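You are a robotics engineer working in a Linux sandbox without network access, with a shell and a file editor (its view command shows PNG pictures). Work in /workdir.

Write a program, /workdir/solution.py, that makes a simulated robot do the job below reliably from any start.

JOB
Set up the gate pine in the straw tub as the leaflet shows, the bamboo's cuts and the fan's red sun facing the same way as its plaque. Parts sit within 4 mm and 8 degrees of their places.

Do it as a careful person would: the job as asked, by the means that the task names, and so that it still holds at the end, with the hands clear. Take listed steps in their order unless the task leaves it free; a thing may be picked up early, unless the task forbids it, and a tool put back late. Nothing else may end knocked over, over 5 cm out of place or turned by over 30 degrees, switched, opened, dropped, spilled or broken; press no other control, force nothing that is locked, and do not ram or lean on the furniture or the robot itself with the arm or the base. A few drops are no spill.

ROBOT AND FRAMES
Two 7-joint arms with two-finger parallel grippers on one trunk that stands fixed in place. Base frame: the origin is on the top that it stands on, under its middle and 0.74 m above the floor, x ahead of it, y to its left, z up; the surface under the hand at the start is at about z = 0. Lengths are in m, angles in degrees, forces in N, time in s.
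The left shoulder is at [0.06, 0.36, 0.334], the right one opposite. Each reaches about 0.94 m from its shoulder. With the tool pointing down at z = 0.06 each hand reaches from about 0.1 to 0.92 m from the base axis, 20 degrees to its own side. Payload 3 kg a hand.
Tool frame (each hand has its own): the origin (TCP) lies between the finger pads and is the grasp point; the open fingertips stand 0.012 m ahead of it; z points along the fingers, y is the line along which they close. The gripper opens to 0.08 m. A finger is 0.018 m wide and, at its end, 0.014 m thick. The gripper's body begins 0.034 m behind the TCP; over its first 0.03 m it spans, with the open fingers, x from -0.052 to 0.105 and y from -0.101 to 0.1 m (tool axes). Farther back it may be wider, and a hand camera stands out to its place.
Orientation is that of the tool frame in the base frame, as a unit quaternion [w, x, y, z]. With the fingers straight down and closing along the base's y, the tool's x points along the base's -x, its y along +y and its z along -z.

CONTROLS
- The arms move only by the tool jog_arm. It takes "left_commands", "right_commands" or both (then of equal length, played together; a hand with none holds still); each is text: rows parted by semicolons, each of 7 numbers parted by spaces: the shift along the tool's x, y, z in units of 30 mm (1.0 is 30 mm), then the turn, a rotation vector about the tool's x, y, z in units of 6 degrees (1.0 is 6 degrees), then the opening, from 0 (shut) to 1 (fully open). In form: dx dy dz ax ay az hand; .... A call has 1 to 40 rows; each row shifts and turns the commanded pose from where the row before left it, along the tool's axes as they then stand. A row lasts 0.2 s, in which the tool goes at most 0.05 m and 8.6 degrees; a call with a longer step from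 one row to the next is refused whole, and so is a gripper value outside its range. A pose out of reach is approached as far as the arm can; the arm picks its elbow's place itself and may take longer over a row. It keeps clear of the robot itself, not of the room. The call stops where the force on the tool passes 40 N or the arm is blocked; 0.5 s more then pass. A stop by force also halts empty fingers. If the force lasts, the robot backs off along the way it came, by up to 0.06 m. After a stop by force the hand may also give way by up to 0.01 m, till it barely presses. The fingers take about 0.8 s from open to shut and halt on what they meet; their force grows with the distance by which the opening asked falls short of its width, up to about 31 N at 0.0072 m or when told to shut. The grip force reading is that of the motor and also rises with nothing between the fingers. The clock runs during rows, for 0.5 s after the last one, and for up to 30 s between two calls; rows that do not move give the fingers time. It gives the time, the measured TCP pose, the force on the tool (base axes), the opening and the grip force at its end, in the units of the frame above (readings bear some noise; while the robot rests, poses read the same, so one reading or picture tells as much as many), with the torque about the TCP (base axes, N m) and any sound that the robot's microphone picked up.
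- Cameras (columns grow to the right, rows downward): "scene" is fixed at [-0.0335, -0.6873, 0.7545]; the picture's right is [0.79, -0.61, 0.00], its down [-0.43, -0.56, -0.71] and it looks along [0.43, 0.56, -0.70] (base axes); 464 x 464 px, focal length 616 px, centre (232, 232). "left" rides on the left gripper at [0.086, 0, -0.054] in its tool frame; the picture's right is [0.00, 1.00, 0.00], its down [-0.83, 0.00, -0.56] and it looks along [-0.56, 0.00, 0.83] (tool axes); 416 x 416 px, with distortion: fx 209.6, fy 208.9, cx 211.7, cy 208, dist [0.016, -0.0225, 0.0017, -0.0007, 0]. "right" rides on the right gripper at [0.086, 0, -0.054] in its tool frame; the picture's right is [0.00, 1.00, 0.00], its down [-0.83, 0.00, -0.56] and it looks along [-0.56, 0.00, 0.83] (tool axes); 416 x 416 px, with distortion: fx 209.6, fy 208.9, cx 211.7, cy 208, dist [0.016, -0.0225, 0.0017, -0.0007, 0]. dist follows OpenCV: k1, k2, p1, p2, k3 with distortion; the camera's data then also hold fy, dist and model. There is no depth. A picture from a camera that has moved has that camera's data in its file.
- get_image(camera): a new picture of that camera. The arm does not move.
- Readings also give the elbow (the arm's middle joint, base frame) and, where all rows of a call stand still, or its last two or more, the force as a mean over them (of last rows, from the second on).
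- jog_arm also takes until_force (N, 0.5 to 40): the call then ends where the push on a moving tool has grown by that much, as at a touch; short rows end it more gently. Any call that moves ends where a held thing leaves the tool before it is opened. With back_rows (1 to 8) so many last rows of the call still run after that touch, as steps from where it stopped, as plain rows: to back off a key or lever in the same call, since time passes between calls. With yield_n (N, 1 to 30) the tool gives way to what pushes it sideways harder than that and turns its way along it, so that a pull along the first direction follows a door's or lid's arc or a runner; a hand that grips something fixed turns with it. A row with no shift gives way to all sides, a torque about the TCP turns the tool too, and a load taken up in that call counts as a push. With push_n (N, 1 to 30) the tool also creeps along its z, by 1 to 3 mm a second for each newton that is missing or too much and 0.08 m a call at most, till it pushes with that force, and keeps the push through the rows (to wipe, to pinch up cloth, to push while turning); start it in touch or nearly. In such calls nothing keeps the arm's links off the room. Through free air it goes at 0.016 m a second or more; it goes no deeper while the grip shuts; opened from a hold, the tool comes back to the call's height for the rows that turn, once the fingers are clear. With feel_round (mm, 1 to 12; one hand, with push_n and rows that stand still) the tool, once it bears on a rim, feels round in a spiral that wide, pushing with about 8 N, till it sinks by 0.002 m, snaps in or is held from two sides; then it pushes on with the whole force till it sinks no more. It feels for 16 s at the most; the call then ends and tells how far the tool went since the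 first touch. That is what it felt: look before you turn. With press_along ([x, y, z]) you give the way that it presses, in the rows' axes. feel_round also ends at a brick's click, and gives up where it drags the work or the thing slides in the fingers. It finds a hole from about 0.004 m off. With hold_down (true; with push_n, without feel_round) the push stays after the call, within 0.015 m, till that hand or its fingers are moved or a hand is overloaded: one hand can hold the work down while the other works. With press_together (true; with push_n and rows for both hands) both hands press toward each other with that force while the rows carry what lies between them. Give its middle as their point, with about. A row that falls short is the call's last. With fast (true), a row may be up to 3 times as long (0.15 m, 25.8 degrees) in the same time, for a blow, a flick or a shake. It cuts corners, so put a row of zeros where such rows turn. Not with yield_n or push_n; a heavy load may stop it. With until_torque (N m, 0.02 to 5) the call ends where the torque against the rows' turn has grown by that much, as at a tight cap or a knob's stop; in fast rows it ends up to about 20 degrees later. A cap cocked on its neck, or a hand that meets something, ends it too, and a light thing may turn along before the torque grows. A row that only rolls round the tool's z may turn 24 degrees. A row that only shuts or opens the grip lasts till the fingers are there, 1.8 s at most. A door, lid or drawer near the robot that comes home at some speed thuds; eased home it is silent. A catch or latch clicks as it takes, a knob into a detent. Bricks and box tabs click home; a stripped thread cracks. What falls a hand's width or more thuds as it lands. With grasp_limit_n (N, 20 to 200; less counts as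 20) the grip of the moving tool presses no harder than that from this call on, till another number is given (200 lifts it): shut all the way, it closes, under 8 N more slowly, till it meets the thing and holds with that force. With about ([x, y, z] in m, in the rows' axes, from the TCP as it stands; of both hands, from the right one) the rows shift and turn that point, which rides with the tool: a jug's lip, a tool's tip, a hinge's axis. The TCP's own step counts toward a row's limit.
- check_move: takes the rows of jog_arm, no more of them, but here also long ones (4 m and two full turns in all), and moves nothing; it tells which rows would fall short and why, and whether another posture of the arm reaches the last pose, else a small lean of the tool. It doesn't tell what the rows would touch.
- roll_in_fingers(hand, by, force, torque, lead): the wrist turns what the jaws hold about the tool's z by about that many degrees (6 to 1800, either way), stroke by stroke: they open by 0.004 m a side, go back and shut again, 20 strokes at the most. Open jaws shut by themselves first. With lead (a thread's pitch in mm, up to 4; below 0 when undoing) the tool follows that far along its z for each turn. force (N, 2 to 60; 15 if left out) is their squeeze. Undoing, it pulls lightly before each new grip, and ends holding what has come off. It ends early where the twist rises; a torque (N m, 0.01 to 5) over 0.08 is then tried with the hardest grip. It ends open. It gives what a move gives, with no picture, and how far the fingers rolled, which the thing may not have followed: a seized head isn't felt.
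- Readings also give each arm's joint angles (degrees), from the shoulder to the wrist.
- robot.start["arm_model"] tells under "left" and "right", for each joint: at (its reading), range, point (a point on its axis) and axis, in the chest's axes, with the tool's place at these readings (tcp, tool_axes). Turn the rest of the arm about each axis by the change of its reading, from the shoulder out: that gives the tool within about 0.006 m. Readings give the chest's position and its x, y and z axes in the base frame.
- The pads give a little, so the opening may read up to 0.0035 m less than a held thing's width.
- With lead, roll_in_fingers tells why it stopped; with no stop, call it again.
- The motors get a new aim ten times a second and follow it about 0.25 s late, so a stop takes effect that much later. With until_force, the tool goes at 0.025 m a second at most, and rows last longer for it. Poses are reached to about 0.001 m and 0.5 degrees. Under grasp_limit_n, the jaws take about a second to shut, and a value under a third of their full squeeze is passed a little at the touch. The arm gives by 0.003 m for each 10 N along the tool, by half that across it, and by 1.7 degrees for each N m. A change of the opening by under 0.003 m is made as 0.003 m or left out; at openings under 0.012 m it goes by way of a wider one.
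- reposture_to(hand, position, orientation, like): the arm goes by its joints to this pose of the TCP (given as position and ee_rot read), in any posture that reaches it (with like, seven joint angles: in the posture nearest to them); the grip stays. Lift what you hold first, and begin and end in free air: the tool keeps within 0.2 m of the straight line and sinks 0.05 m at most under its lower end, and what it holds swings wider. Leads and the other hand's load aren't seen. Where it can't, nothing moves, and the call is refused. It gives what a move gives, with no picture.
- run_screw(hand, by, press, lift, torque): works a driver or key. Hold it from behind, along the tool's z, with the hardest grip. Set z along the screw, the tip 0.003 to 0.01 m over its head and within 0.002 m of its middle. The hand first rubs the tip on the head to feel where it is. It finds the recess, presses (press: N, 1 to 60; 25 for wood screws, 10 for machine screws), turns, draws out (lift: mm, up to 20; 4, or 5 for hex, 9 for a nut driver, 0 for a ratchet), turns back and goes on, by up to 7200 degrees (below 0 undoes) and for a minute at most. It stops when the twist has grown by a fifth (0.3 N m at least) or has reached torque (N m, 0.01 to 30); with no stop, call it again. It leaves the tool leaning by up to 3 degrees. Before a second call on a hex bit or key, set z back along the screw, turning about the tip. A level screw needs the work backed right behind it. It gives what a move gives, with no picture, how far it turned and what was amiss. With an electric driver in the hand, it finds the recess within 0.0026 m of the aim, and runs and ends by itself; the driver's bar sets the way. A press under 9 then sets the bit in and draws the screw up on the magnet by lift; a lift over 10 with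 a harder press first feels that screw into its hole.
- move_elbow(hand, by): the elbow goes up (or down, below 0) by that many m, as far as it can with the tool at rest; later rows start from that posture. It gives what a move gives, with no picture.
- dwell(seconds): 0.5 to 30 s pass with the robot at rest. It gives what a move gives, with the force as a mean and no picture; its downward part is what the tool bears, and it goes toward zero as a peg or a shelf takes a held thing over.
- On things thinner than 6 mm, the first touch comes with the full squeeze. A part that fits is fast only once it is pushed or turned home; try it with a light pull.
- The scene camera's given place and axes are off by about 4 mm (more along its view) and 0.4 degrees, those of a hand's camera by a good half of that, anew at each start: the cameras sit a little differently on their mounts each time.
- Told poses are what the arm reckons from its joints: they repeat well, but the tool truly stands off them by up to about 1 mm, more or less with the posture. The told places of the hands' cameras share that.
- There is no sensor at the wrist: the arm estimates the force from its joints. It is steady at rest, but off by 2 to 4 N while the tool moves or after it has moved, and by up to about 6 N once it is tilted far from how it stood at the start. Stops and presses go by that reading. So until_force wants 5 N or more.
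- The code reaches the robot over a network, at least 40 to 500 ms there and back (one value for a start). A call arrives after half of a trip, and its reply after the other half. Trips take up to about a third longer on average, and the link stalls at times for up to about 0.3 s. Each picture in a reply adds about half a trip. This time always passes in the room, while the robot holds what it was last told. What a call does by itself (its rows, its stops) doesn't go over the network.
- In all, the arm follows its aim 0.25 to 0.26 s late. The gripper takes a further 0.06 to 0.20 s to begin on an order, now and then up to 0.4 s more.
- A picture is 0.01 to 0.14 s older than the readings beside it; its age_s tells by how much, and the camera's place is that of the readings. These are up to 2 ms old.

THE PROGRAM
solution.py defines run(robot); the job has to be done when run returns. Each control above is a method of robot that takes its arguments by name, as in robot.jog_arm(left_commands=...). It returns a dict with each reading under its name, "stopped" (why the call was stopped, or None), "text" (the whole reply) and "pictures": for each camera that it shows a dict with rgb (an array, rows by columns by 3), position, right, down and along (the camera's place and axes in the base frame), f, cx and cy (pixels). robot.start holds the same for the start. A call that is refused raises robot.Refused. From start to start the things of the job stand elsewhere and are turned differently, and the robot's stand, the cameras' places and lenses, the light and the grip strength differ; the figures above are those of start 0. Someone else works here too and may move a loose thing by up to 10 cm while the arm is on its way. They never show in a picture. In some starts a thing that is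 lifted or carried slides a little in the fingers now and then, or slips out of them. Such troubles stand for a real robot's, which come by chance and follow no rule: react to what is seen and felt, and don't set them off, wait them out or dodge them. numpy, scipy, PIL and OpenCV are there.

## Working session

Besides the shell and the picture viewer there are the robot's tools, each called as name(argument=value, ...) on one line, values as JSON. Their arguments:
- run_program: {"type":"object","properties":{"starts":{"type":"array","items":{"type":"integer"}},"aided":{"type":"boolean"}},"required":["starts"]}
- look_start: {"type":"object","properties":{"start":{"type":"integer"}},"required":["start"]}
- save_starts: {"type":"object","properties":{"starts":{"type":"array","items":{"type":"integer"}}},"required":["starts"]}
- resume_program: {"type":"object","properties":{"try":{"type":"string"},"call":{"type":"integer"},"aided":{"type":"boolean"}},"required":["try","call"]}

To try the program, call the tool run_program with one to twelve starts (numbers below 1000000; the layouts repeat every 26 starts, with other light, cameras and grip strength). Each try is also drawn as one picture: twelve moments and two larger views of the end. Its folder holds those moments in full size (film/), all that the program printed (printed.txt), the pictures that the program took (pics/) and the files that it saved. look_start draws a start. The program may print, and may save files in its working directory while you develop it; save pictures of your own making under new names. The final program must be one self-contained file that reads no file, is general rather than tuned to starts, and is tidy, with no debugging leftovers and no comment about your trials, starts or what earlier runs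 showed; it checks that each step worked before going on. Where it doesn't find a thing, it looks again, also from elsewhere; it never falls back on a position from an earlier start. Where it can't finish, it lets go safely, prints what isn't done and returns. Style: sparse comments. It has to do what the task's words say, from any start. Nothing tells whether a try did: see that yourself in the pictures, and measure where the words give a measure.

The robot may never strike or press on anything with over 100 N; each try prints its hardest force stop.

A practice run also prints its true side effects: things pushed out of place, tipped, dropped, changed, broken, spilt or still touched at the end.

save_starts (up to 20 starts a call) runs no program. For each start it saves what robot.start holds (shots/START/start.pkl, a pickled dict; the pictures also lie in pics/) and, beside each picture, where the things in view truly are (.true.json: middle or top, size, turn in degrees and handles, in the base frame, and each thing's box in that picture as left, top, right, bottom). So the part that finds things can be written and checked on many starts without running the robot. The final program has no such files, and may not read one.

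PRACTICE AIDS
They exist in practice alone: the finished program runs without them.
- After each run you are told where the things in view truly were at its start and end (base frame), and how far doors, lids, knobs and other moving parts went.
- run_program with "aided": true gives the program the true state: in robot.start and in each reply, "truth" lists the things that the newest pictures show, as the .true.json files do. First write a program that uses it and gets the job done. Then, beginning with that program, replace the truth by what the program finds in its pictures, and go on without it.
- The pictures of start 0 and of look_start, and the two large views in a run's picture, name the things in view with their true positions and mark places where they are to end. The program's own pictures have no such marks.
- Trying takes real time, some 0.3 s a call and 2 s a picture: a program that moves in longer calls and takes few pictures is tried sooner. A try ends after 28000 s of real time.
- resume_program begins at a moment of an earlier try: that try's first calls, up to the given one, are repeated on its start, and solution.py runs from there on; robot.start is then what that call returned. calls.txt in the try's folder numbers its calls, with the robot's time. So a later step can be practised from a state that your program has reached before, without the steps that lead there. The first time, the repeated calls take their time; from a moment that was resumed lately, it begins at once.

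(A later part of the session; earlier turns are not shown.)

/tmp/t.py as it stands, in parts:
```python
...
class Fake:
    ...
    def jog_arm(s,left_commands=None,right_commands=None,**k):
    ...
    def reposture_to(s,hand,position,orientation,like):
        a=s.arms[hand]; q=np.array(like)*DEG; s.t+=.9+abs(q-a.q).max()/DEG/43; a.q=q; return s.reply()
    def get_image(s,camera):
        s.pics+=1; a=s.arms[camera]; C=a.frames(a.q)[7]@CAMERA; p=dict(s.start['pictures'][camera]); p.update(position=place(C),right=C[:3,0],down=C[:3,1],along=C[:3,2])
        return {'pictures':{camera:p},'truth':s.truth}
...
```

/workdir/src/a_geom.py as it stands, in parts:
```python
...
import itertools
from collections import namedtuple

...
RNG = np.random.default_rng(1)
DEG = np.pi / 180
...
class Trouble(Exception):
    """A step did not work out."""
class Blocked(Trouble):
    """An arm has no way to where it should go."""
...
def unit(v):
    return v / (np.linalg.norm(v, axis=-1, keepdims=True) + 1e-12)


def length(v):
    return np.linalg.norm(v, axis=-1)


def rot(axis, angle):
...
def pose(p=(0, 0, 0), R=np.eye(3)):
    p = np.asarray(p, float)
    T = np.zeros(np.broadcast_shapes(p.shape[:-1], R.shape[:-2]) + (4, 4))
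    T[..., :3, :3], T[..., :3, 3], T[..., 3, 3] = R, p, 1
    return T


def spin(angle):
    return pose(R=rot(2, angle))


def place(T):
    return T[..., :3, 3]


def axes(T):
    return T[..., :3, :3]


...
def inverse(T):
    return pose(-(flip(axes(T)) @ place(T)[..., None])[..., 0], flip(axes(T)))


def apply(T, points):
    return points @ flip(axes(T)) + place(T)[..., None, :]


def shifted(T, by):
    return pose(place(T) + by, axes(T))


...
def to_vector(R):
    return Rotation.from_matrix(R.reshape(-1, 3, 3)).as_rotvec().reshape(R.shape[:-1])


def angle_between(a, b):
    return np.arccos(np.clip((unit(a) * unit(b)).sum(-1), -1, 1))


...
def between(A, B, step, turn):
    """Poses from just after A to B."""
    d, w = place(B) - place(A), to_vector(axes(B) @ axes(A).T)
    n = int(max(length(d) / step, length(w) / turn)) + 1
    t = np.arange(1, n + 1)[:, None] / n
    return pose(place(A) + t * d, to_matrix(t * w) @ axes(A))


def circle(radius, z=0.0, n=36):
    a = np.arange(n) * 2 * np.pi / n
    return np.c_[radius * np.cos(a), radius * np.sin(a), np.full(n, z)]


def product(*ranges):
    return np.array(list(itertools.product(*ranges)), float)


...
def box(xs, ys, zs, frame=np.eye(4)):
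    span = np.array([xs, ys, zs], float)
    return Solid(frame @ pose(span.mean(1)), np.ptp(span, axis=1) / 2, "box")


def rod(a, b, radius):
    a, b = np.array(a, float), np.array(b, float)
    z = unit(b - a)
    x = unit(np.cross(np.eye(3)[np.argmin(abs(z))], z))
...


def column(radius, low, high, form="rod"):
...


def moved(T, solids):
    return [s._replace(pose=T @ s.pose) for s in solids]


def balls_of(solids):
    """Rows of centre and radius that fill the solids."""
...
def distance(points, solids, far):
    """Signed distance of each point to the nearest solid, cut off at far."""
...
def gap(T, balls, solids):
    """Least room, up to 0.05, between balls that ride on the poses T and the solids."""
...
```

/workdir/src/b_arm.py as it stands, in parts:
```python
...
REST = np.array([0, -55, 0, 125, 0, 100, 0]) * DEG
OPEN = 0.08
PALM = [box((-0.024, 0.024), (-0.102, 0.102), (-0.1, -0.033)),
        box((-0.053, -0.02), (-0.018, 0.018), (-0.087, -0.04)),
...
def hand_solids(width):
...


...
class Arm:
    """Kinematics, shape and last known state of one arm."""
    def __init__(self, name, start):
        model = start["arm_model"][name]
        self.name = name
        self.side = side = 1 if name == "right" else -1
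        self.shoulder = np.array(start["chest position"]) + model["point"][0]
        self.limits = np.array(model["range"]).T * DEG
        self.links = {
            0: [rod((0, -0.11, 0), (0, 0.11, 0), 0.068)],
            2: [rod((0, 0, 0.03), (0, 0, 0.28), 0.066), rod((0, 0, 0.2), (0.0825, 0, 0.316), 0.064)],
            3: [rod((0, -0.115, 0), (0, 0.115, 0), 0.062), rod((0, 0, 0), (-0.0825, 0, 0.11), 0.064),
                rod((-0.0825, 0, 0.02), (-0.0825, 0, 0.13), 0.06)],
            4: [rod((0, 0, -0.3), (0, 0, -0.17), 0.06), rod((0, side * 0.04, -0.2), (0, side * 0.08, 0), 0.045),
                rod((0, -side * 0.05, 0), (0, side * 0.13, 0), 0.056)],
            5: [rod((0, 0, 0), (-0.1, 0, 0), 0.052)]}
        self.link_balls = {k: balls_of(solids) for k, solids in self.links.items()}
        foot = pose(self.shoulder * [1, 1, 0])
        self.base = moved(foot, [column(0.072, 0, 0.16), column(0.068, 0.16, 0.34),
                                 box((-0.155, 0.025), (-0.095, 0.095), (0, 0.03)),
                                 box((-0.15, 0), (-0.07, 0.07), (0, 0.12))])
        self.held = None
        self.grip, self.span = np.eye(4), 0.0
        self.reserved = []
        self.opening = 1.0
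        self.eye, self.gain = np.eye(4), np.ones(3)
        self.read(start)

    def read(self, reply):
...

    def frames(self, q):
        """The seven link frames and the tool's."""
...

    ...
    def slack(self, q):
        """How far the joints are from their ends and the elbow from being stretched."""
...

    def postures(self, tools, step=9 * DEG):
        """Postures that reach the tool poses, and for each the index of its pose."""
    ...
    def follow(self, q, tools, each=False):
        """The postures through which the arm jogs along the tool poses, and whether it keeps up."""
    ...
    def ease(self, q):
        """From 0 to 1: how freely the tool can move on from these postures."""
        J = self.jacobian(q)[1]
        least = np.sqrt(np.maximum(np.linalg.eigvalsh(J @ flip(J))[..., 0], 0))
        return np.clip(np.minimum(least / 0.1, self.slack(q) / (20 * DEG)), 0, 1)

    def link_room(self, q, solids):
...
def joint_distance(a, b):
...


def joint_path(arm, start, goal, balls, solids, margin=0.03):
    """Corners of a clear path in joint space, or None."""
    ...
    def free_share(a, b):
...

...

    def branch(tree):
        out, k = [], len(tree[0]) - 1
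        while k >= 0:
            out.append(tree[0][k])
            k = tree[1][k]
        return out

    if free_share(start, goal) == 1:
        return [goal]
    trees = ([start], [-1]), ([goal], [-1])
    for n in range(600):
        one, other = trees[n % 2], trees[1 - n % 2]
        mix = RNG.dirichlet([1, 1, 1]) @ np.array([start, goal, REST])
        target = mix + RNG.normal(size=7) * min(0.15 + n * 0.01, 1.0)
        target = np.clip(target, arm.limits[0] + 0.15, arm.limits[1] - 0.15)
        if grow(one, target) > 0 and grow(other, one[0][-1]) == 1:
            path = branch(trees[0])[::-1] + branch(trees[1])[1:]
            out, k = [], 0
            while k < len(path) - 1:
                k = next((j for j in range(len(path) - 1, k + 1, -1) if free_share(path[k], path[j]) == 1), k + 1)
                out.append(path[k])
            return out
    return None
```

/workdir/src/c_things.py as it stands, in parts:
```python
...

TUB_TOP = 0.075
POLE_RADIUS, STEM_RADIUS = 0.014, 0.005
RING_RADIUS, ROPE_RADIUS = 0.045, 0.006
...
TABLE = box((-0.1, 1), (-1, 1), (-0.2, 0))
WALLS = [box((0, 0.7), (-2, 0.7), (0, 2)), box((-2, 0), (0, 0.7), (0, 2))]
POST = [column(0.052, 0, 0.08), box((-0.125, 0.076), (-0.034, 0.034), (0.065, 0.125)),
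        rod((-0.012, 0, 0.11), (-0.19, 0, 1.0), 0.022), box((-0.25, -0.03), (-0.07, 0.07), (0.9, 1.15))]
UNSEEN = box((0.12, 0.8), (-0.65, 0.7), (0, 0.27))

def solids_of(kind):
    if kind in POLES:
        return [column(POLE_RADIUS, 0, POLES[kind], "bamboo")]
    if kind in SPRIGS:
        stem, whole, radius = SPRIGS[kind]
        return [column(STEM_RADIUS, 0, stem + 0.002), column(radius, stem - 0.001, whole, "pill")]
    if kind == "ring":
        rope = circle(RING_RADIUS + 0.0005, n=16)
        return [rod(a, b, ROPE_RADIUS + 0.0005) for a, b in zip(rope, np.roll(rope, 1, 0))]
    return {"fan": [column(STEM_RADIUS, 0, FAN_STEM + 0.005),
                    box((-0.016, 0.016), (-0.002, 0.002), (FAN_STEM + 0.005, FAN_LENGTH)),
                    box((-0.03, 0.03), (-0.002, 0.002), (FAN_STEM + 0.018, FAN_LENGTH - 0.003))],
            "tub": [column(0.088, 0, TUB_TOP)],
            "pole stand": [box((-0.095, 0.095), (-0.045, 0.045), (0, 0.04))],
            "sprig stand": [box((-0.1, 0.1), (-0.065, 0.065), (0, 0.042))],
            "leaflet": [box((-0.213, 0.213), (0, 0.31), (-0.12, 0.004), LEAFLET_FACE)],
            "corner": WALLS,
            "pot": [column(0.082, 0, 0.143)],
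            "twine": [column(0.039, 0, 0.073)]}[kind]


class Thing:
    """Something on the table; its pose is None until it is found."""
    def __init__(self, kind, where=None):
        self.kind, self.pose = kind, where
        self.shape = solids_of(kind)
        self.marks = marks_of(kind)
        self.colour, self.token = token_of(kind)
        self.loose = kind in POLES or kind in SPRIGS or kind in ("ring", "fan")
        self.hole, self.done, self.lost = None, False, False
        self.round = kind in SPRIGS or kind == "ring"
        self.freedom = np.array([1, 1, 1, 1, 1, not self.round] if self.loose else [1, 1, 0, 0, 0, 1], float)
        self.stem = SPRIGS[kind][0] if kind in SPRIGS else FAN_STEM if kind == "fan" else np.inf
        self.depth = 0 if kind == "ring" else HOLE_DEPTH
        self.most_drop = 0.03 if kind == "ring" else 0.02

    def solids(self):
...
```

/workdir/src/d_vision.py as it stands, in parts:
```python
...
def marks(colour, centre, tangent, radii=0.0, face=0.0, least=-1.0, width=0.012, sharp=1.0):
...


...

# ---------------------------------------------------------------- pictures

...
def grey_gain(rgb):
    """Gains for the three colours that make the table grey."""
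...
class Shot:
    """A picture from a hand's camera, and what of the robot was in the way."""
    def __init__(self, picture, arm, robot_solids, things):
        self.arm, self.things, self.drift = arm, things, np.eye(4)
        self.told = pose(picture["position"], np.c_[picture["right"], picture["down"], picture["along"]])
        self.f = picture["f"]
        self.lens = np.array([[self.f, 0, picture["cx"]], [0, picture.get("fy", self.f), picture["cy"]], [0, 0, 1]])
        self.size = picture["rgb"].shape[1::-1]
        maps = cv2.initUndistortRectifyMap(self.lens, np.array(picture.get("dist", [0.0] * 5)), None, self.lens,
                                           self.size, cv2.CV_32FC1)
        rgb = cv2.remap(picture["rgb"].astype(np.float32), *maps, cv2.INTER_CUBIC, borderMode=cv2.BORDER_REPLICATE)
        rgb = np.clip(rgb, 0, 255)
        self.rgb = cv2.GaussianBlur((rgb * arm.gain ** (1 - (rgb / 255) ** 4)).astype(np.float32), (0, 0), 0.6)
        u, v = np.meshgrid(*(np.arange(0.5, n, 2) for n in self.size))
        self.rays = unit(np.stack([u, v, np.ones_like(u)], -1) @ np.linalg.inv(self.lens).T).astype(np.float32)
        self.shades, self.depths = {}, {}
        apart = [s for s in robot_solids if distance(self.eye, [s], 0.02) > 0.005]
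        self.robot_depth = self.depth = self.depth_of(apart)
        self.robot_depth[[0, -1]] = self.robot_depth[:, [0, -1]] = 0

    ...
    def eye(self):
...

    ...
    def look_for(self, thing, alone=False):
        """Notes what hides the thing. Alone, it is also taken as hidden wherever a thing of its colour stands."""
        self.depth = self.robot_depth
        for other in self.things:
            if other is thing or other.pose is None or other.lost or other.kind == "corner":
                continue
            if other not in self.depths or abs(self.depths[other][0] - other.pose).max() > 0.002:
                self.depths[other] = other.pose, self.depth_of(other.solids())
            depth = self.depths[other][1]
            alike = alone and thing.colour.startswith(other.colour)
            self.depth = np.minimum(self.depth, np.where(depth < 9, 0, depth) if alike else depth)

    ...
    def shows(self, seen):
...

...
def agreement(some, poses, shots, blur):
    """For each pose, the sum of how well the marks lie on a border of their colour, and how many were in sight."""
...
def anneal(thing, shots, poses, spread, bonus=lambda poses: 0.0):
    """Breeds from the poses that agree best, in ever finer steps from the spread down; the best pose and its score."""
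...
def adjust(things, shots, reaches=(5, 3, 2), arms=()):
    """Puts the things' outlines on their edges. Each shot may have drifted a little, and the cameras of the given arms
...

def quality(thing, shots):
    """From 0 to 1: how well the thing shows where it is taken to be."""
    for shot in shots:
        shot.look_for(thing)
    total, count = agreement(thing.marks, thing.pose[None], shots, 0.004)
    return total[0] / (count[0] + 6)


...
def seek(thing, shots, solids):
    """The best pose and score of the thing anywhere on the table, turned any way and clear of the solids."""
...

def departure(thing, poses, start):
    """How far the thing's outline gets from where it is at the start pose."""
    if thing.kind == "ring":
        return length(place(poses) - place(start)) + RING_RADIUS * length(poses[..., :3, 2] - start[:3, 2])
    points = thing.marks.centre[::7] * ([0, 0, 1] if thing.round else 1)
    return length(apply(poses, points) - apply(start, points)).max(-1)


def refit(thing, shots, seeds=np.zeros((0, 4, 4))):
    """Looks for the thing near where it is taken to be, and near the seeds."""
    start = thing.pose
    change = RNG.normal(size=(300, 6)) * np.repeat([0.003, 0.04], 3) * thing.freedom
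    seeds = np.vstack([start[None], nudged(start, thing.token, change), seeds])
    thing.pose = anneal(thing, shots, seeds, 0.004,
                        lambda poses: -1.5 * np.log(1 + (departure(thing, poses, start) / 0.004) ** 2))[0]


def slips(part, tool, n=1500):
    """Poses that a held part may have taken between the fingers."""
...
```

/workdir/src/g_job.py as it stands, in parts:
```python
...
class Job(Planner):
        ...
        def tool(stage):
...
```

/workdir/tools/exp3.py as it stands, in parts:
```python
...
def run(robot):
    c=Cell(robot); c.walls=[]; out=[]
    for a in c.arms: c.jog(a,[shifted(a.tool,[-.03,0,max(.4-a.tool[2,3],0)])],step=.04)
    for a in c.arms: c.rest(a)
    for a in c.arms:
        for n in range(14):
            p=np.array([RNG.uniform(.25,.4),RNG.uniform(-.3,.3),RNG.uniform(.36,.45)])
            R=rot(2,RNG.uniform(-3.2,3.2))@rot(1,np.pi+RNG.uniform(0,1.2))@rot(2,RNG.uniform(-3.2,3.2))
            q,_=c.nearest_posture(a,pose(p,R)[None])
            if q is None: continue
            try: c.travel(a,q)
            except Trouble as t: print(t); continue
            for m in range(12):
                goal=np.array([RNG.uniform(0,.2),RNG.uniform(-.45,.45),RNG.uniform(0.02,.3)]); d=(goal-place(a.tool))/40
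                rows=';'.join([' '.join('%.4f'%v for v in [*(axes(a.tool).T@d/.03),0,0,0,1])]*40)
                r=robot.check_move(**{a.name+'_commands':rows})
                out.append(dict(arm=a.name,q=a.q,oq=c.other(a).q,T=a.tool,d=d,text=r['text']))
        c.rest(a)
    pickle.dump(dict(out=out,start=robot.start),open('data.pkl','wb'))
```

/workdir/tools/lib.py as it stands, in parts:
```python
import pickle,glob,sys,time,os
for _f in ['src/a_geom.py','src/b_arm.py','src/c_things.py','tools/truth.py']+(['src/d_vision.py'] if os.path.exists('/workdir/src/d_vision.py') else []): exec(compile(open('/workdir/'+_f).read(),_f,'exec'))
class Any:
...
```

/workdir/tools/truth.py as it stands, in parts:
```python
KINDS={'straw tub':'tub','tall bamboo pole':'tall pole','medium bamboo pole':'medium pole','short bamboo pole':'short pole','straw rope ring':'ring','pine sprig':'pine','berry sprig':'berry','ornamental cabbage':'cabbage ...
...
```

```bash
cd /workdir; python3 - <<'E'
import re
def sub(f,a,b,n=1):
    s=open(f).read(); assert s.count(a)>=1,(f,a); open(f,'w').write(s.replace(a,b) if n==0 else s.replace(a,b,n))
f='src/b_arm.py'
sub(f,"0: [rod((0, -0.11, 0), (0, 0.11, 0), 0.068)],","0: [rod((0, -0.12, 0), (0, 0.12, 0), 0.074)],")
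sub(f,"""        self.reserved = []
        self.opening = 1.0
        self.eye, self.gain = np.eye(4), np.ones(3)
""","""        self.reserved, self.failed = [], []
        self.opening = 1.0
        self.eye, self.gain = np.eye(4), None
""")
sub(f,"""        return np.clip(np.minimum(least / 0.1, self.slack(q) / (20 * DEG)), 0, 1)
""","""        upright = (q[..., 1] + 85 * DEG) / (25 * DEG)
        return np.clip(np.minimum.reduce([least / 0.1, self.slack(q) / (20 * DEG), upright]), 0, 1)

    def price(self, q):
        \"\"\"Awkward postures cost more, and so do those like the ones in which something failed.\"\"\"
        price = 0.3 * joint_distance(q, REST) + 3 * (1 - self.ease(q))
        T = self.frames(q)[7]
        for bad in self.failed:
            B = self.frames(bad)[7]
            apart = length(place(T) - place(B)) / 0.08 + length(axes(T) - axes(B)).sum(-1) / 1.5
            price += 3 * np.maximum(1 - joint_distance(q, bad) / 0.6, 0) + 3 * np.maximum(1 - apart, 0)
        return price
""")
sub(f,"""    if free_share(start, goal) == 1:
        return [goal]
    trees = ([start], [-1]), ([goal], [-1])
    for n in range(600):
        one, other = trees[n % 2], trees[1 - n % 2]
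        mix = RNG.dirichlet([1, 1, 1]) @ np.array([start, goal, REST])
        target = mix + RNG.normal(size=7) * min(0.15 + n * 0.01, 1.0)
        target = np.clip(target, arm.limits[0] + 0.15, arm.limits[1] - 0.15)
""","""    def targets():
        for spread, count in ((0.2, 30), (0.4, 60), (0.6, 150), (1.0, 300)):
            q = RNG.dirichlet([1, 1, 1], 1000) @ np.array([start, goal, REST]) + RNG.normal(size=(1000, 7)) * spread
            x, y, z = place(arm.frames(q)[7]).T
            q = q[(arm.ease(q) > 0.7) & ((x > 0.15) & (abs(y) < 0.6) & (z < 0.7) | (spread == 1))]
            q = q[arm.room(q, balls, solids) > margin + 0.005]
            yield from q[np.argsort(joint_distance(q[:, None], ends).sum(1))][:2 * count:2]

    if free_share(start, goal) == 1:
        return [goal]
    trees = ([start], [-1]), ([goal], [-1])
    for n, target in enumerate(targets()):
        one, other = trees[n % 2], trees[1 - n % 2]
""")
f='src/c_things.py'
sub(f,"UNSEEN = box((0.12, 0.8), (-0.65, 0.7), (0, 0.27))","UNSEEN = [box((0.12, 0.8), (-0.65, 0.7), (0, 0.27))] + moved(pose((0.7, 0.62, 0)), WALLS)")
sub(f,"(-0.19, 0, 1.0), 0.022)","(-0.19, 0, 1.0), 0.026)")
sub(f,'"tub": [column(0.088, 0, TUB_TOP)],','"tub": [column(0.092, 0, TUB_TOP)],')
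sub(f,'"twine": [column(0.039, 0, 0.073)]','"twine": [column(0.045, 0, 0.076)]')
sub(f,"self.hole, self.done, self.lost = None, False, False","self.hole, self.lost = None, where is None")
sub(f,"""        self.most_drop = 0.03 if kind == "ring" else 0.02
""","")
f='src/d_vision.py'
sub(f,"other is thing or other.pose is None or other.lost or","other is thing or other.lost or")
sub(f,"""def departure(thing, poses, start):""","""def seek_standing(thing, shots, feet):
    \"\"\"The best pose and score of the thing upright on one of the points.\"\"\"
    def firm(poses):
        off = length(place(poses)[:, None] - feet).min(1)
        return -(off / 0.003) ** 2 - (angle_between(poses[:, :3, 2], Z) / (3 * DEG)) ** 2

    return anneal(thing, shots, (pose(feet[:, None]) @ spin(np.arange(0, 360, 15) * DEG)).reshape(-1, 4, 4), 0.003, firm)


def seek_slid(thing, shot, n=2500):
    \"\"\"The best pose of the thing if it was pushed over the table.\"\"\"
    points = thing.marks.centre[::9]
    heights, middle = apply(thing.pose, points)[:, 2], apply(thing.pose, points).mean(0)
    slides = pose(middle + RNG.uniform(-0.11, 0.11, (n, 3)) * [1, 1, 0], rot(2, RNG.normal(0, 0.2, n))) @ pose(-middle)
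    return anneal(thing, [shot], slides @ thing.pose, 0.008,
                  lambda poses: -2000 * abs(apply(poses, points)[..., 2] - heights).max(-1))[0]


def departure(thing, poses, start):""")
sub(f,"""    thing.pose = anneal(thing, shots, seeds, 0.004,
                        lambda poses: -1.5 * np.log(1 + (departure(thing, poses, start) / 0.004) ** 2))[0]
""","""    thing.pose = anneal(thing, shots, seeds, 0.004,
                        lambda poses: -1.5 * np.log(1 + (departure(thing, poses, start) / 0.004) ** 2))[0]
""")
sub(f,'''def quality(thing, shots):
    """From 0 to 1: how well the thing shows where it is taken to be."""
    for shot in shots:
        shot.look_for(thing)
    total, count = agreement(thing.marks, thing.pose[None], shots, 0.004)
    return total[0] / (count[0] + 6)
''','''def quality(thing, shots, where=None, if_hidden=0.0):
    """From 0 to 1: how well the thing shows where it is taken to be, or at the given pose."""
    for shot in shots:
        shot.look_for(thing)
    total, count = agreement(thing.marks, (thing.pose if where is None else where)[None], shots, 0.005)
    return (total[0] + 6 * if_hidden) / (count[0] + 6)
''')
E
cat > src/e_cell.py <<'E'
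# ---------------------------------------------------------------- moving

class Cell:
    """The robot, what it knows of the table, and safe moves among those things."""

    def __init__(self, robot):
        self.robot = robot
        self.left, self.right = self.arms = [Arm(name, robot.start) for name in ("left", "right")]
        self.things = [Thing(kind) for kind in KINDS]
        self.tub = self.the("tub")
        scene = robot.start["pictures"]["scene"]["position"]
        self.fixed = [TABLE, rod(scene - 0.03 * Z, scene + 0.08 * Z, 0.05)] + POST
        self.body = POST + self.left.base + self.right.base
        self.unseen = UNSEEN

    def the(self, kind):
        return next(thing for thing in self.things if thing.kind == kind)

    def other(self, arm):
        return self.right if arm is self.left else self.left

    def holder(self, part):
        return next((arm for arm in self.arms if arm.held is part), None)

    def surroundings(self, skip=()):
        return self.fixed + self.unseen + [s for thing in self.things if thing not in skip for s in thing.solids()]

    def obstacles(self, arm, skip=(), partner=None):
        """All that the arm must keep clear of, the table first, with the other arm as it stands or in a given posture."""
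        other = self.other(arm)
        body = other.solids() + other.reserved if partner is None else other.solids(partner, OPEN)
        return self.surroundings([*skip, arm.held]) + other.base + body

    def carried(self, arm):
        """The balls of the hand and of what it holds."""
        held = moved(inverse(arm.grip), arm.held.shape) if arm.held else []
        return balls_of(hand_solids(arm.width) + held)

    def note(self, reply):
        for arm in self.arms:
            arm.read(reply)
            if arm.held:
                arm.held.pose = arm.tool @ inverse(arm.grip)
        for arm in self.arms:
            if arm.held and arm.width < EMPTY:
                part, arm.held = arm.held, None
                balls = balls_of(part.solids())
                part.pose, part.lost = shifted(part.pose, -(balls[:, 2] - balls[:, 3]).min() * Z), True
                raise Trouble(f"the {part.kind} slipped out of the {arm.name} hand")
        return reply["stopped"]

    def play(self, arm, rows, **options):
        text = ";".join(" ".join(f"{v:.4f}" for v in [*row, arm.opening]) for row in rows)
        try:
            return self.note(self.robot.jog_arm(**{arm.name + "_commands": text}, **options))
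        except self.robot.Refused as refusal:
            raise Trouble(f"the {arm.name} arm refused a move: {refusal}")

    def jog(self, arm, tools, step=0.015, turn=4 * DEG, **options):
        """Straight moves through the tool poses; gives the reason if the arm was stopped."""
        rows, last = [], arm.tool
        for goal in tools:
            for T in between(last, goal, step, turn):
                D = inverse(last) @ T
                rows.append([*place(D) / 0.03, *to_vector(axes(D)) / (6 * DEG)])
                last = T
        for k in range(0, len(rows), 40):
            stopped = self.play(arm, rows[k:k + 40], **options)
            if stopped:
                return stopped
        return None

    def glide(self, arm, tools, **options):
        """A jog that has to get there."""
        stopped = self.jog(arm, tools, **options)
        if length(place(arm.tool) - place(tools[-1])) > 0.004:
            arm.failed.append(arm.q)
            raise Trouble(f"the {arm.name} arm did not get through: {stopped or 'out of reach'}")

    def set_fingers(self, arm, width):
        arm.opening = float(np.clip(width / OPEN, 0, 1))
        self.play(arm, np.zeros((2, 6)))

    def hop(self, arm, q, splits=3):
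        T = arm.frames(q)[7]
        x, y, z, w = Rotation.from_matrix(axes(T)).as_quat().tolist()
        try:
            reply = self.robot.reposture_to(hand=arm.name, position=place(T).tolist(),
                                            orientation=[w, x, y, z], like=(q / DEG).tolist())
        except self.robot.Refused as refusal:
            if not splits:
                raise Blocked(f"the {arm.name} arm refused a move: {refusal}")
            self.hop(arm, (arm.q + q) / 2, splits - 1)
            return self.hop(arm, q, splits - 1)
        stopped = self.note(reply)
        if stopped or length(place(arm.tool) - place(T)) > 0.01:
            raise Trouble(f"the {arm.name} arm was stopped on its way: {stopped}")

    def hops(self, arm, start, goal):
        """Splits a joint move until the tool stays near the straight line in each piece."""
        t = np.linspace(0, 1, 15)[:, None]
        p = place(arm.frames(start + t * (goal - start))[7])
        stray, sink = length(p - (p[0] + t * (p[-1] - p[0]))).max(), min(p[0, 2], p[-1, 2]) - p[:, 2].min()
        if stray < 0.12 and sink < 0.025 and abs(goal - start).max() < 170 * DEG:
            return [goal]
        middle = (start + goal) / 2
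        return self.hops(arm, start, middle) + self.hops(arm, middle, goal)

    def straight_out(self, arm, q, balls, solids):
        """A short straight move from the posture to where there is more room: its tool pose and posture."""
        T, room = arm.frames(q)[7], arm.room(q[None], balls, solids)[0]
        if room > 0.04:
            return None, q
        ways = unit(np.array([Z, -T[:3, 2], Z - T[:3, 2], 0.5 * Z + X, 0.5 * Z - X, 0.5 * Z + Y, 0.5 * Z - Y]))
        tools = shifted(T, np.arange(0.01, 0.101, 0.01)[:, None, None] * ways)
        path, good = arm.follow(np.tile(q, (len(ways), 1)), tools, each=True)
        rooms = np.where(good, arm.room(path, balls, solids), -1)
        clear = np.minimum.accumulate(rooms) > room - 0.002
        gain = np.where(clear, np.minimum(rooms, 0.042) - 0.05 * length(place(tools) - place(T)), -1)
        best = np.unravel_index(gain.argmax(), gain.shape)
        return (tools[best], path[best]) if gain[best] > room + 0.004 else (None, q)

    def follow_path(self, arm, goal, balls, solids):
        """Whether the arm got to the posture by a clear path; it halts if it takes another posture than planned."""
        path = joint_path(arm, arm.q, goal, balls, solids)
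        if path is None:
            raise Blocked(f"no clear way for the {arm.name} arm")
        corners = [q for a, b in zip([arm.q] + path, path) for q in self.hops(arm, a, b)]
        for q in corners:
            self.hop(arm, q)
            if q is not corners[-1] and joint_distance(arm.q, q) > 0.2:
                return False
        return True

    def travel(self, arm, goal):
        """To a posture: straight out of any narrow place, by the joints through free air, and straight in."""
        if joint_distance(arm.q, goal) < 0.01:
            return
        balls, solids = self.carried(arm), self.obstacles(arm)
        out = self.straight_out(arm, arm.q, balls, solids)[0]
        into, end = self.straight_out(arm, goal, balls, solids)
        if out is not None:
            self.jog(arm, [out])
        try:
            if not any(self.follow_path(arm, end, balls, solids) for _ in range(4)):
                raise Blocked(f"the {arm.name} arm keeps leaving its path")
        except Trouble:
            arm.failed.append(goal)
            raise
        if into is not None:
            self.glide(arm, [arm.frames(goal)[7]])

    def rest(self, *arms):
        for arm in arms:
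            if joint_distance(arm.q, REST) > 0.15:
                try:
                    self.travel(arm, REST)
                except Blocked:
                    arm.failed.pop()
                    self.travel(self.other(arm), REST)
                    self.travel(arm, REST)
            if not arm.held and arm.opening < 1:
                self.set_fingers(arm, OPEN)

    def nearest_posture(self, arm, tools, cost=0.0, margin=0.03, like=None):
        """Of the postures with room to spare at these tool poses, the one that is cheapest to go to, and its price."""
        solids, balls = self.obstacles(arm), self.carried(arm)
        keep = np.flatnonzero(gap(tools, balls, solids) > margin)
        q, index = arm.postures(tools[keep], (14 if len(keep) > 20 else 5) * DEG)
        price = np.broadcast_to(cost, len(tools))[keep[index]] + arm.price(q)
        price += 0.7 * joint_distance(q, arm.q if like is None else like)
        order = np.argsort(price)
        for k in range(0, min(len(order), 3000), 150):
            some = order[k:k + 150]
            good = np.flatnonzero(arm.room(q[some], balls, solids) > margin * 0.8)
            if len(good):
                return q[some[good[0]]], price[some[good[0]]]
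        return None, np.inf


E
python3 - <<'E'
def sub(f,a,b,n=1):
    s=open(f).read(); assert s.count(a)>=1,(f,a); open(f,'w').write(s.replace(a,b,n))
sub('/workdir/src/b_arm.py',"OPEN = 0.08\n","OPEN, EMPTY = 0.08, 0.0008\n")
sub('/workdir/src/c_things.py',"TUB_TOP = 0.075\n",'''KINDS = ("tub", "leaflet", "corner", "sprig stand", "pole stand", "pot", "twine",
         "tall pole", "medium pole", "short pole", "fan", "ring", "pine", "pine", "berry", "cabbage")
TUB_TOP = 0.075
''')
E
sed -i 's/KINDS/NAMES/g' tools/truth.py tools/lib.py; sed -i 's/def quality/def quality/' src/d_vision.py
```

```text
(no output)
```

```bash
cd /workdir; sed -i '/arm.failed.pop()/d' src/e_cell.py; cat > src/e_look.py <<'E'
# ---------------------------------------------------------------- looking

CAMERA = pose((0.086, 0, -0.054), np.c_[Y, unit(np.array([-0.827, 0, -0.562])), unit(np.array([-0.562, 0, 0.827]))])
# Views over the left half of the table: the camera's place, what it looks at, its roll.
OVERVIEW = (((0.33, 0.24, 0.48), (0.22, 0.22, 0), 180), ((0.38, 0.33, 0.5), (0.42, 0.33, 0), 0),
            ((0.4, 0.28, 0.42), (0.6, 0.32, 0), 0), ((0.45, 0.07, 0.5), (0.43, 0.05, 0), 0))
MISSING, CLEAR = 0.25, 0.36


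def aimed(at, target, roll):
    """Tool poses that put the hand's camera at a place and the target above the fingers in its picture."""
    along = unit(target - at)
    level = unit(np.cross(along, X) + 1e-6 * Y)
    R = np.stack([level, np.cross(along, level), along], -1) @ rot(2, roll) @ rot(0, -10 * DEG)
    return pose(at, R) @ inverse(CAMERA)


def landmarks(thing):
    """Points of a thing that a good view shows."""
    kind = thing.kind
    if kind == "tub":
        points = np.array([hole for name, hole in HOLES.items() if name != "ring"])
    elif kind == "ring":
        points = circle(RING_RADIUS, n=8)
    else:
        whole = POLES[kind] if kind in POLES else FAN_LENGTH if kind == "fan" else SPRIGS[kind][1]
        points = np.array([0, 0.05, 0.15, 0.3, 0.5, 0.75, 0.85, 0.97])[:, None] * whole * Z
    return apply(thing.pose, points)


def in_sight(eyes, points, solids):
    """For each eye, the share of the points that nothing hides."""
    way = eyes[:, None] - points
    reach = np.minimum(np.arange(0.012, 0.36, 0.008), length(way)[..., None] - 0.01)
    ray = points[:, None] + unit(way)[:, :, None] * reach[..., None]
    return (distance(ray, solids, 0.004).min(-1) > 0.002).mean(-1)


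class Viewer(Cell):
    def view(self, arm, thing, before):
        """A posture from which the arm's camera sees the thing well, from another side than before; its price."""
        points, axis, flat = landmarks(thing), thing.pose[:3, 2], thing.kind in ("tub", "ring")
        other, others = self.other(arm), [t for t in self.things if t is not thing and not t.lost]
        buried = distance(points, [s for t in others for s in t.solids()], 0.01) < -0.002
        points = points if buried.all() else points[~buried]
        target = (points.min(0) + points.max(0)) / 2
        reach = max(0.15, 1.7 * length(points - target).max())
        up, around, far = product((-10, 8, 24, 40, 56, 72), range(0, 360, 15), (1, 1.3, 1.7)).T
        ways = rot(2, around * DEG) @ rot(1, -up * DEG) @ X
        eyes = target + reach * far[:, None] * ways
        confusing = [s for t in others if t.colour in ("bamboo", "leaf") for s in t.solids()]
        cost = 18 - 14 * in_sight(eyes, points, self.surroundings([thing]) + other.base + other.solids())
        cost += 3 * (far - 1) + 2 * (up < 20) - 4 * in_sight(2 * target - eyes, points, confusing)
        along = abs(ways @ axis)
        cost += 10 * np.maximum(0.75 - along if flat else along - 0.7, 0)
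        if (thing.kind in POLES or thing.kind == "fan") and not before:
            cost += 4 * np.maximum(0.6 + ways @ thing.pose[:3, 1], 0)
        for shot in before:
            sights = [v if flat else v - (v @ axis)[..., None] * axis for v in (ways, shot.eye - target)]
            cost += 10 / len(before) * np.maximum(0.85 - np.sin(angle_between(*sights)), 0)
            cost += 15 * np.maximum(0.5 - angle_between(ways, shot.eye - target), 0)
        cost[gap(pose(eyes), np.array([[0, 0, 0, 0.02]]), self.obstacles(arm)) < 0.03] = np.inf
        order = np.argsort(cost)[:np.isfinite(cost).sum()]
        for some in np.split(order, [50, 130]):
            pick, roll = product(some, range(0, 360, 30)).reshape(-1, 2).T
            pick = pick.astype(int)
            tools = aimed(eyes[pick], target, roll * DEG)
            seen = apply(inverse(tools @ CAMERA), points)
            u, v = seen[..., 0] / seen[..., 2], seen[..., 1] / seen[..., 2]
            outside = ((abs(u) > 0.85) | (v < -0.85) | (v > np.where(abs(u) < 0.2, 0.6, 0.22))).mean(-1)
            q, price = self.nearest_posture(arm, tools, cost[pick] + 14 * outside)
            if q is not None:
                return q, price
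        return None, np.inf

    def riders(self, base):
        """The parts that stand in, or lie on, a tub or stand."""
        if base.loose or base.pose is None:
            return []
        parts = [t for t in self.things if t.loose and not t.lost and not self.holder(t)]
        return [t for t in parts if distance(place(t.pose) - 0.012 * Z, base.solids(), 0.01) < 0]

    def shift(self, thing, to):
        for rider in self.riders(thing):
            rider.pose = to @ inverse(thing.pose) @ rider.pose
        thing.pose = to

    def review(self, shot):
        """Follows the things that someone has pushed aside, and gives them."""
        news, fixed = [], [rider for base in self.things for rider in self.riders(base)]
        for thing in self.things:
            if thing.lost or thing.kind == "corner" or thing in fixed or self.holder(thing):
                continue
            was = quality(thing, [shot], if_hidden=1)
            if was < 0.45:
                found = seek_slid(thing, shot)
                if quality(thing, [shot], found) > max(0.5, was + 0.2) and departure(thing, found, thing.pose) > 0.008:
                    self.shift(thing, found)
                    news.append(thing)
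        return news

    def snap(self, arm):
        picture = self.robot.get_image(camera=arm.name)["pictures"][arm.name]
        if arm.gain is None:
            arm.gain = grey_gain(picture["rgb"])
        shot = Shot(picture, arm, self.body + self.left.solids() + self.right.solids(), self.things)
        shot.news = self.review(shot)
        return shot

    def look_at(self, thing, arms, before):
        """One more close picture of the thing, by the arm that is better placed."""
        for _ in range(4):
            q, price, arm = min(((*self.view(arm, thing, before), arm) for arm in arms), key=lambda v: v[1])
            if q is None:
                break
            with suppress(Blocked):
                self.travel(arm, q)
                return self.snap(arm)
        raise Blocked(f"no view of the {thing.kind}")

    def overview(self, scatter):
        """Pictures of the whole table from above."""
        shots, rolls = [], np.arange(-45, 46, 15)
        self.rest(*self.arms)
        for arm in self.arms:
            for at, target, roll in OVERVIEW if not arm.held else ():
                at, target = [at, target] * np.array([1, -arm.side, 1]) + RNG.normal(0, scatter, (2, 3)) * [[1, 1, 0.5], [2, 2, 0]]
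                tools = aimed(np.tile(at, (len(rolls), 1)), target, (roll + rolls) * DEG)
                q = self.nearest_posture(arm, tools, abs(rolls) / 30)[0]
                with suppress(Blocked):
                    if q is not None:
                        self.travel(arm, q)
                        shots.append(self.snap(arm))
            self.rest(arm)
        return shots


# ---------------------------------------------------------------- finding and measuring

class Watcher(Viewer):
    def sockets(self, part):
        """The floors of the holes in which the part may stand."""
        if part.kind in POLES:
            stand, floors = self.the("pole stand"), POLE_STAND_HOLES
        else:
            stand, floors = self.the("sprig stand"), np.r_[SPRIG_STAND_HOLES, SPRIG_STAND_HOLES * [-1, -1, 1]]
        holes = np.array([hole for name, hole in HOLES.items()
                          if name != "ring" and (name in POLES) == (part.kind in POLES)]) - HOLE_DEPTH * Z
        return [p for base, points in ((stand, floors), (self.tub, holes)) if not base.lost for p in apply(base.pose, points)]

    def find(self, thing, shots):
        if thing.kind == "corner":
            fits = [anneal(thing, shots, pose(product(np.arange(0.6, 1.0, 0.01), np.arange(0.5, 1.0, 0.01), [0])), 0.006)]
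        else:
            known = [t for t in self.things if not t.lost and t.kind != "corner" and t not in self.riders(thing)]
            fits = [seek(thing, shots, [s for t in known for s in t.solids()])]
        if thing.loose and thing.kind != "ring" and self.sockets(thing):
            fits.append(seek_standing(thing, shots, np.array(self.sockets(thing))))
        was, thing.pose = thing.pose, max(fits, key=lambda fit: fit[1])[0]
        if thing.pose is not None:
            adjust([thing], shots)
            thing.lost = quality(thing, shots) < (0.3 if thing.loose else 0.42)
        found, thing.pose = thing.pose, was
        if not thing.lost:
            upside_down = thing.kind == "ring" and found[2, 2] < 0
            self.shift(thing, found @ pose(R=rot(0, np.pi * upside_down)))

    def search(self, wanted):
        """Looks over the table, from new places each time, until the wanted things are found."""
        for scatter in (0, 0.05, 0.08, 0.08):
            if any(thing.lost for thing in wanted):
                shots = self.overview(scatter)
                for thing in self.things:
                    if thing.lost:
                        self.find(thing, shots)
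        for thing in wanted:
            if thing.lost:
                raise Trouble(f"the {thing.kind} is not to be found")

    def sort_poles(self, shots):
        """Tells the poles in the stand apart by their heights."""
        stand, poles = self.the("pole stand"), [self.the(kind) for kind in POLES]
        for pole in poles:
            pole.lost = True
        adjust([stand], shots)
        fits = [[seek_standing(pole, shots, foot[None]) for foot in apply(stand.pose, POLE_STAND_HOLES)] for pole in poles]
        order = max(itertools.permutations(range(3)), key=lambda ks: sum(row[k][1] for row, k in zip(fits, ks)))
        for pole, row, k in zip(poles, fits, order):
            pole.pose, pole.lost = row[k][0], False

    def calibrate(self):
        """Learns from the holes of the tub how the cameras sit on the hands."""
        for _ in range(4):
            self.search([self.tub])
            shots = []
            for arm in self.arms:
                own = []
                with suppress(Blocked):
                    for _ in range(3):
                        own.append(self.look_at(self.tub, [arm], own))
                shots += own
                self.rest(arm)
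            refit(self.tub, shots)
            adjust([self.tub], shots, (8, 4, 2, 2), self.arms)
            fits = [quality(self.tub, [shot]) for shot in shots]
            if min(fits) > 0.5 and not any(self.tub in shot.news for shot in shots[1:]):
                return
            self.tub.lost = fits[-1] < CLEAR
            for arm in self.arms:
                arm.eye = np.eye(4)
        raise Trouble("the tub does not show clearly")

    def survey(self):
        for arm in self.arms:
            self.jog(arm, [shifted(arm.tool, [-0.03, 0, max(0.4 - arm.tool[2, 3], 0)])], step=0.04)
        self.search([t for t in self.things if t.kind not in ("pot", "twine")])
        self.unseen = []
        self.calibrate()
        if sum(t.kind in POLES for t in self.riders(self.the("pole stand"))) > 1:
            shots = []
            for _ in range(2):
                shots.append(self.look_at(self.the("tall pole"), self.arms, shots))
            self.sort_poles(shots)

    def fit(self, part, shots):
        """Fits the part to close pictures, along with the tub if that is near; whether the result can be trusted."""
        holder = self.holder(part)
        along = part.pose @ pose(np.arange(-0.05, 0.05, 0.003)[:, None] * Z)
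        refit(part, shots, np.vstack([along, slips(part, holder.tool)]) if holder else along[len(along) // 2:])
        near = length((place(part.pose) - place(self.tub.pose))[:2]) < 0.12
        doubt = np.sqrt(np.diag(adjust([part, self.tub] if near else [part], shots)[0]))
        fits = sorted(quality(part, [shot]) for shot in shots)
        return fits[-2] > CLEAR and doubt[:2].max() < 0.001 and doubt[5] < 1.5 * DEG

    def measure(self, part, arms, own=()):
        """Looks at the part from new sides until it is known precisely; whether it was."""
        shots, start = [], part.pose
        for _ in range(5):
            shot = self.look_at(part, arms, shots)
            if part in shot.news or self.tub in shot.news:
                shots, start = [], part.pose
            shots.append(shot)
            if len(shots) > 1:
                if self.fit(part, [*shots, *own]):
                    return True
                if quality(part, shots) < MISSING:
                    part.pose = start
                    if not own:
                        break
        return quality(part, shots) > CLEAR

    def locate(self, part):
        for _ in range(3):
            self.search([self.tub, part])
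            self.rest(*self.arms)
            if self.measure(part, self.arms):
                return
            part.lost = True
        raise Trouble(f"the {part.kind} does not show clearly")

    def confirm(self, arm, *things):
        """Makes sure by one picture that the things are still where they were."""
        shot = self.snap(arm)
        for thing in things:
            if thing in shot.news or quality(thing, [shot], if_hidden=1) < MISSING:
                thing.lost = thing is self.tub and thing not in shot.news
                raise Trouble(f"the {thing.kind} has moved")
        return shot

    def gauge(self, holder, shot=None):
        """Measures how the part sits in the hand, with both cameras; gives by how much that has changed."""
        part, was, own = holder.held, holder.held.pose, self.snap(holder)
        if not (self.fit(part, [shot, own]) if shot else self.measure(part, [self.other(holder)], [own])):
            part.pose = was if shot or quality(part, [own], was) > quality(part, [own]) else part.pose
        holder.grip, holder.span = inverse(part.pose) @ holder.tool, holder.width + PADS
        return departure(part, part.pose, was)


E
sed -i 's/^from collections import namedtuple/from collections import namedtuple\nfrom contextlib import suppress/; /least_squares/d' src/a_geom.py; sed -i 's/^OPEN, EMPTY = 0.08, 0.0008/OPEN, EMPTY, PADS = 0.08, 0.0008, 0.0015/' src/b_arm.py; grep -n "least_squares" src/*.py
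```

```text
(no output)
```

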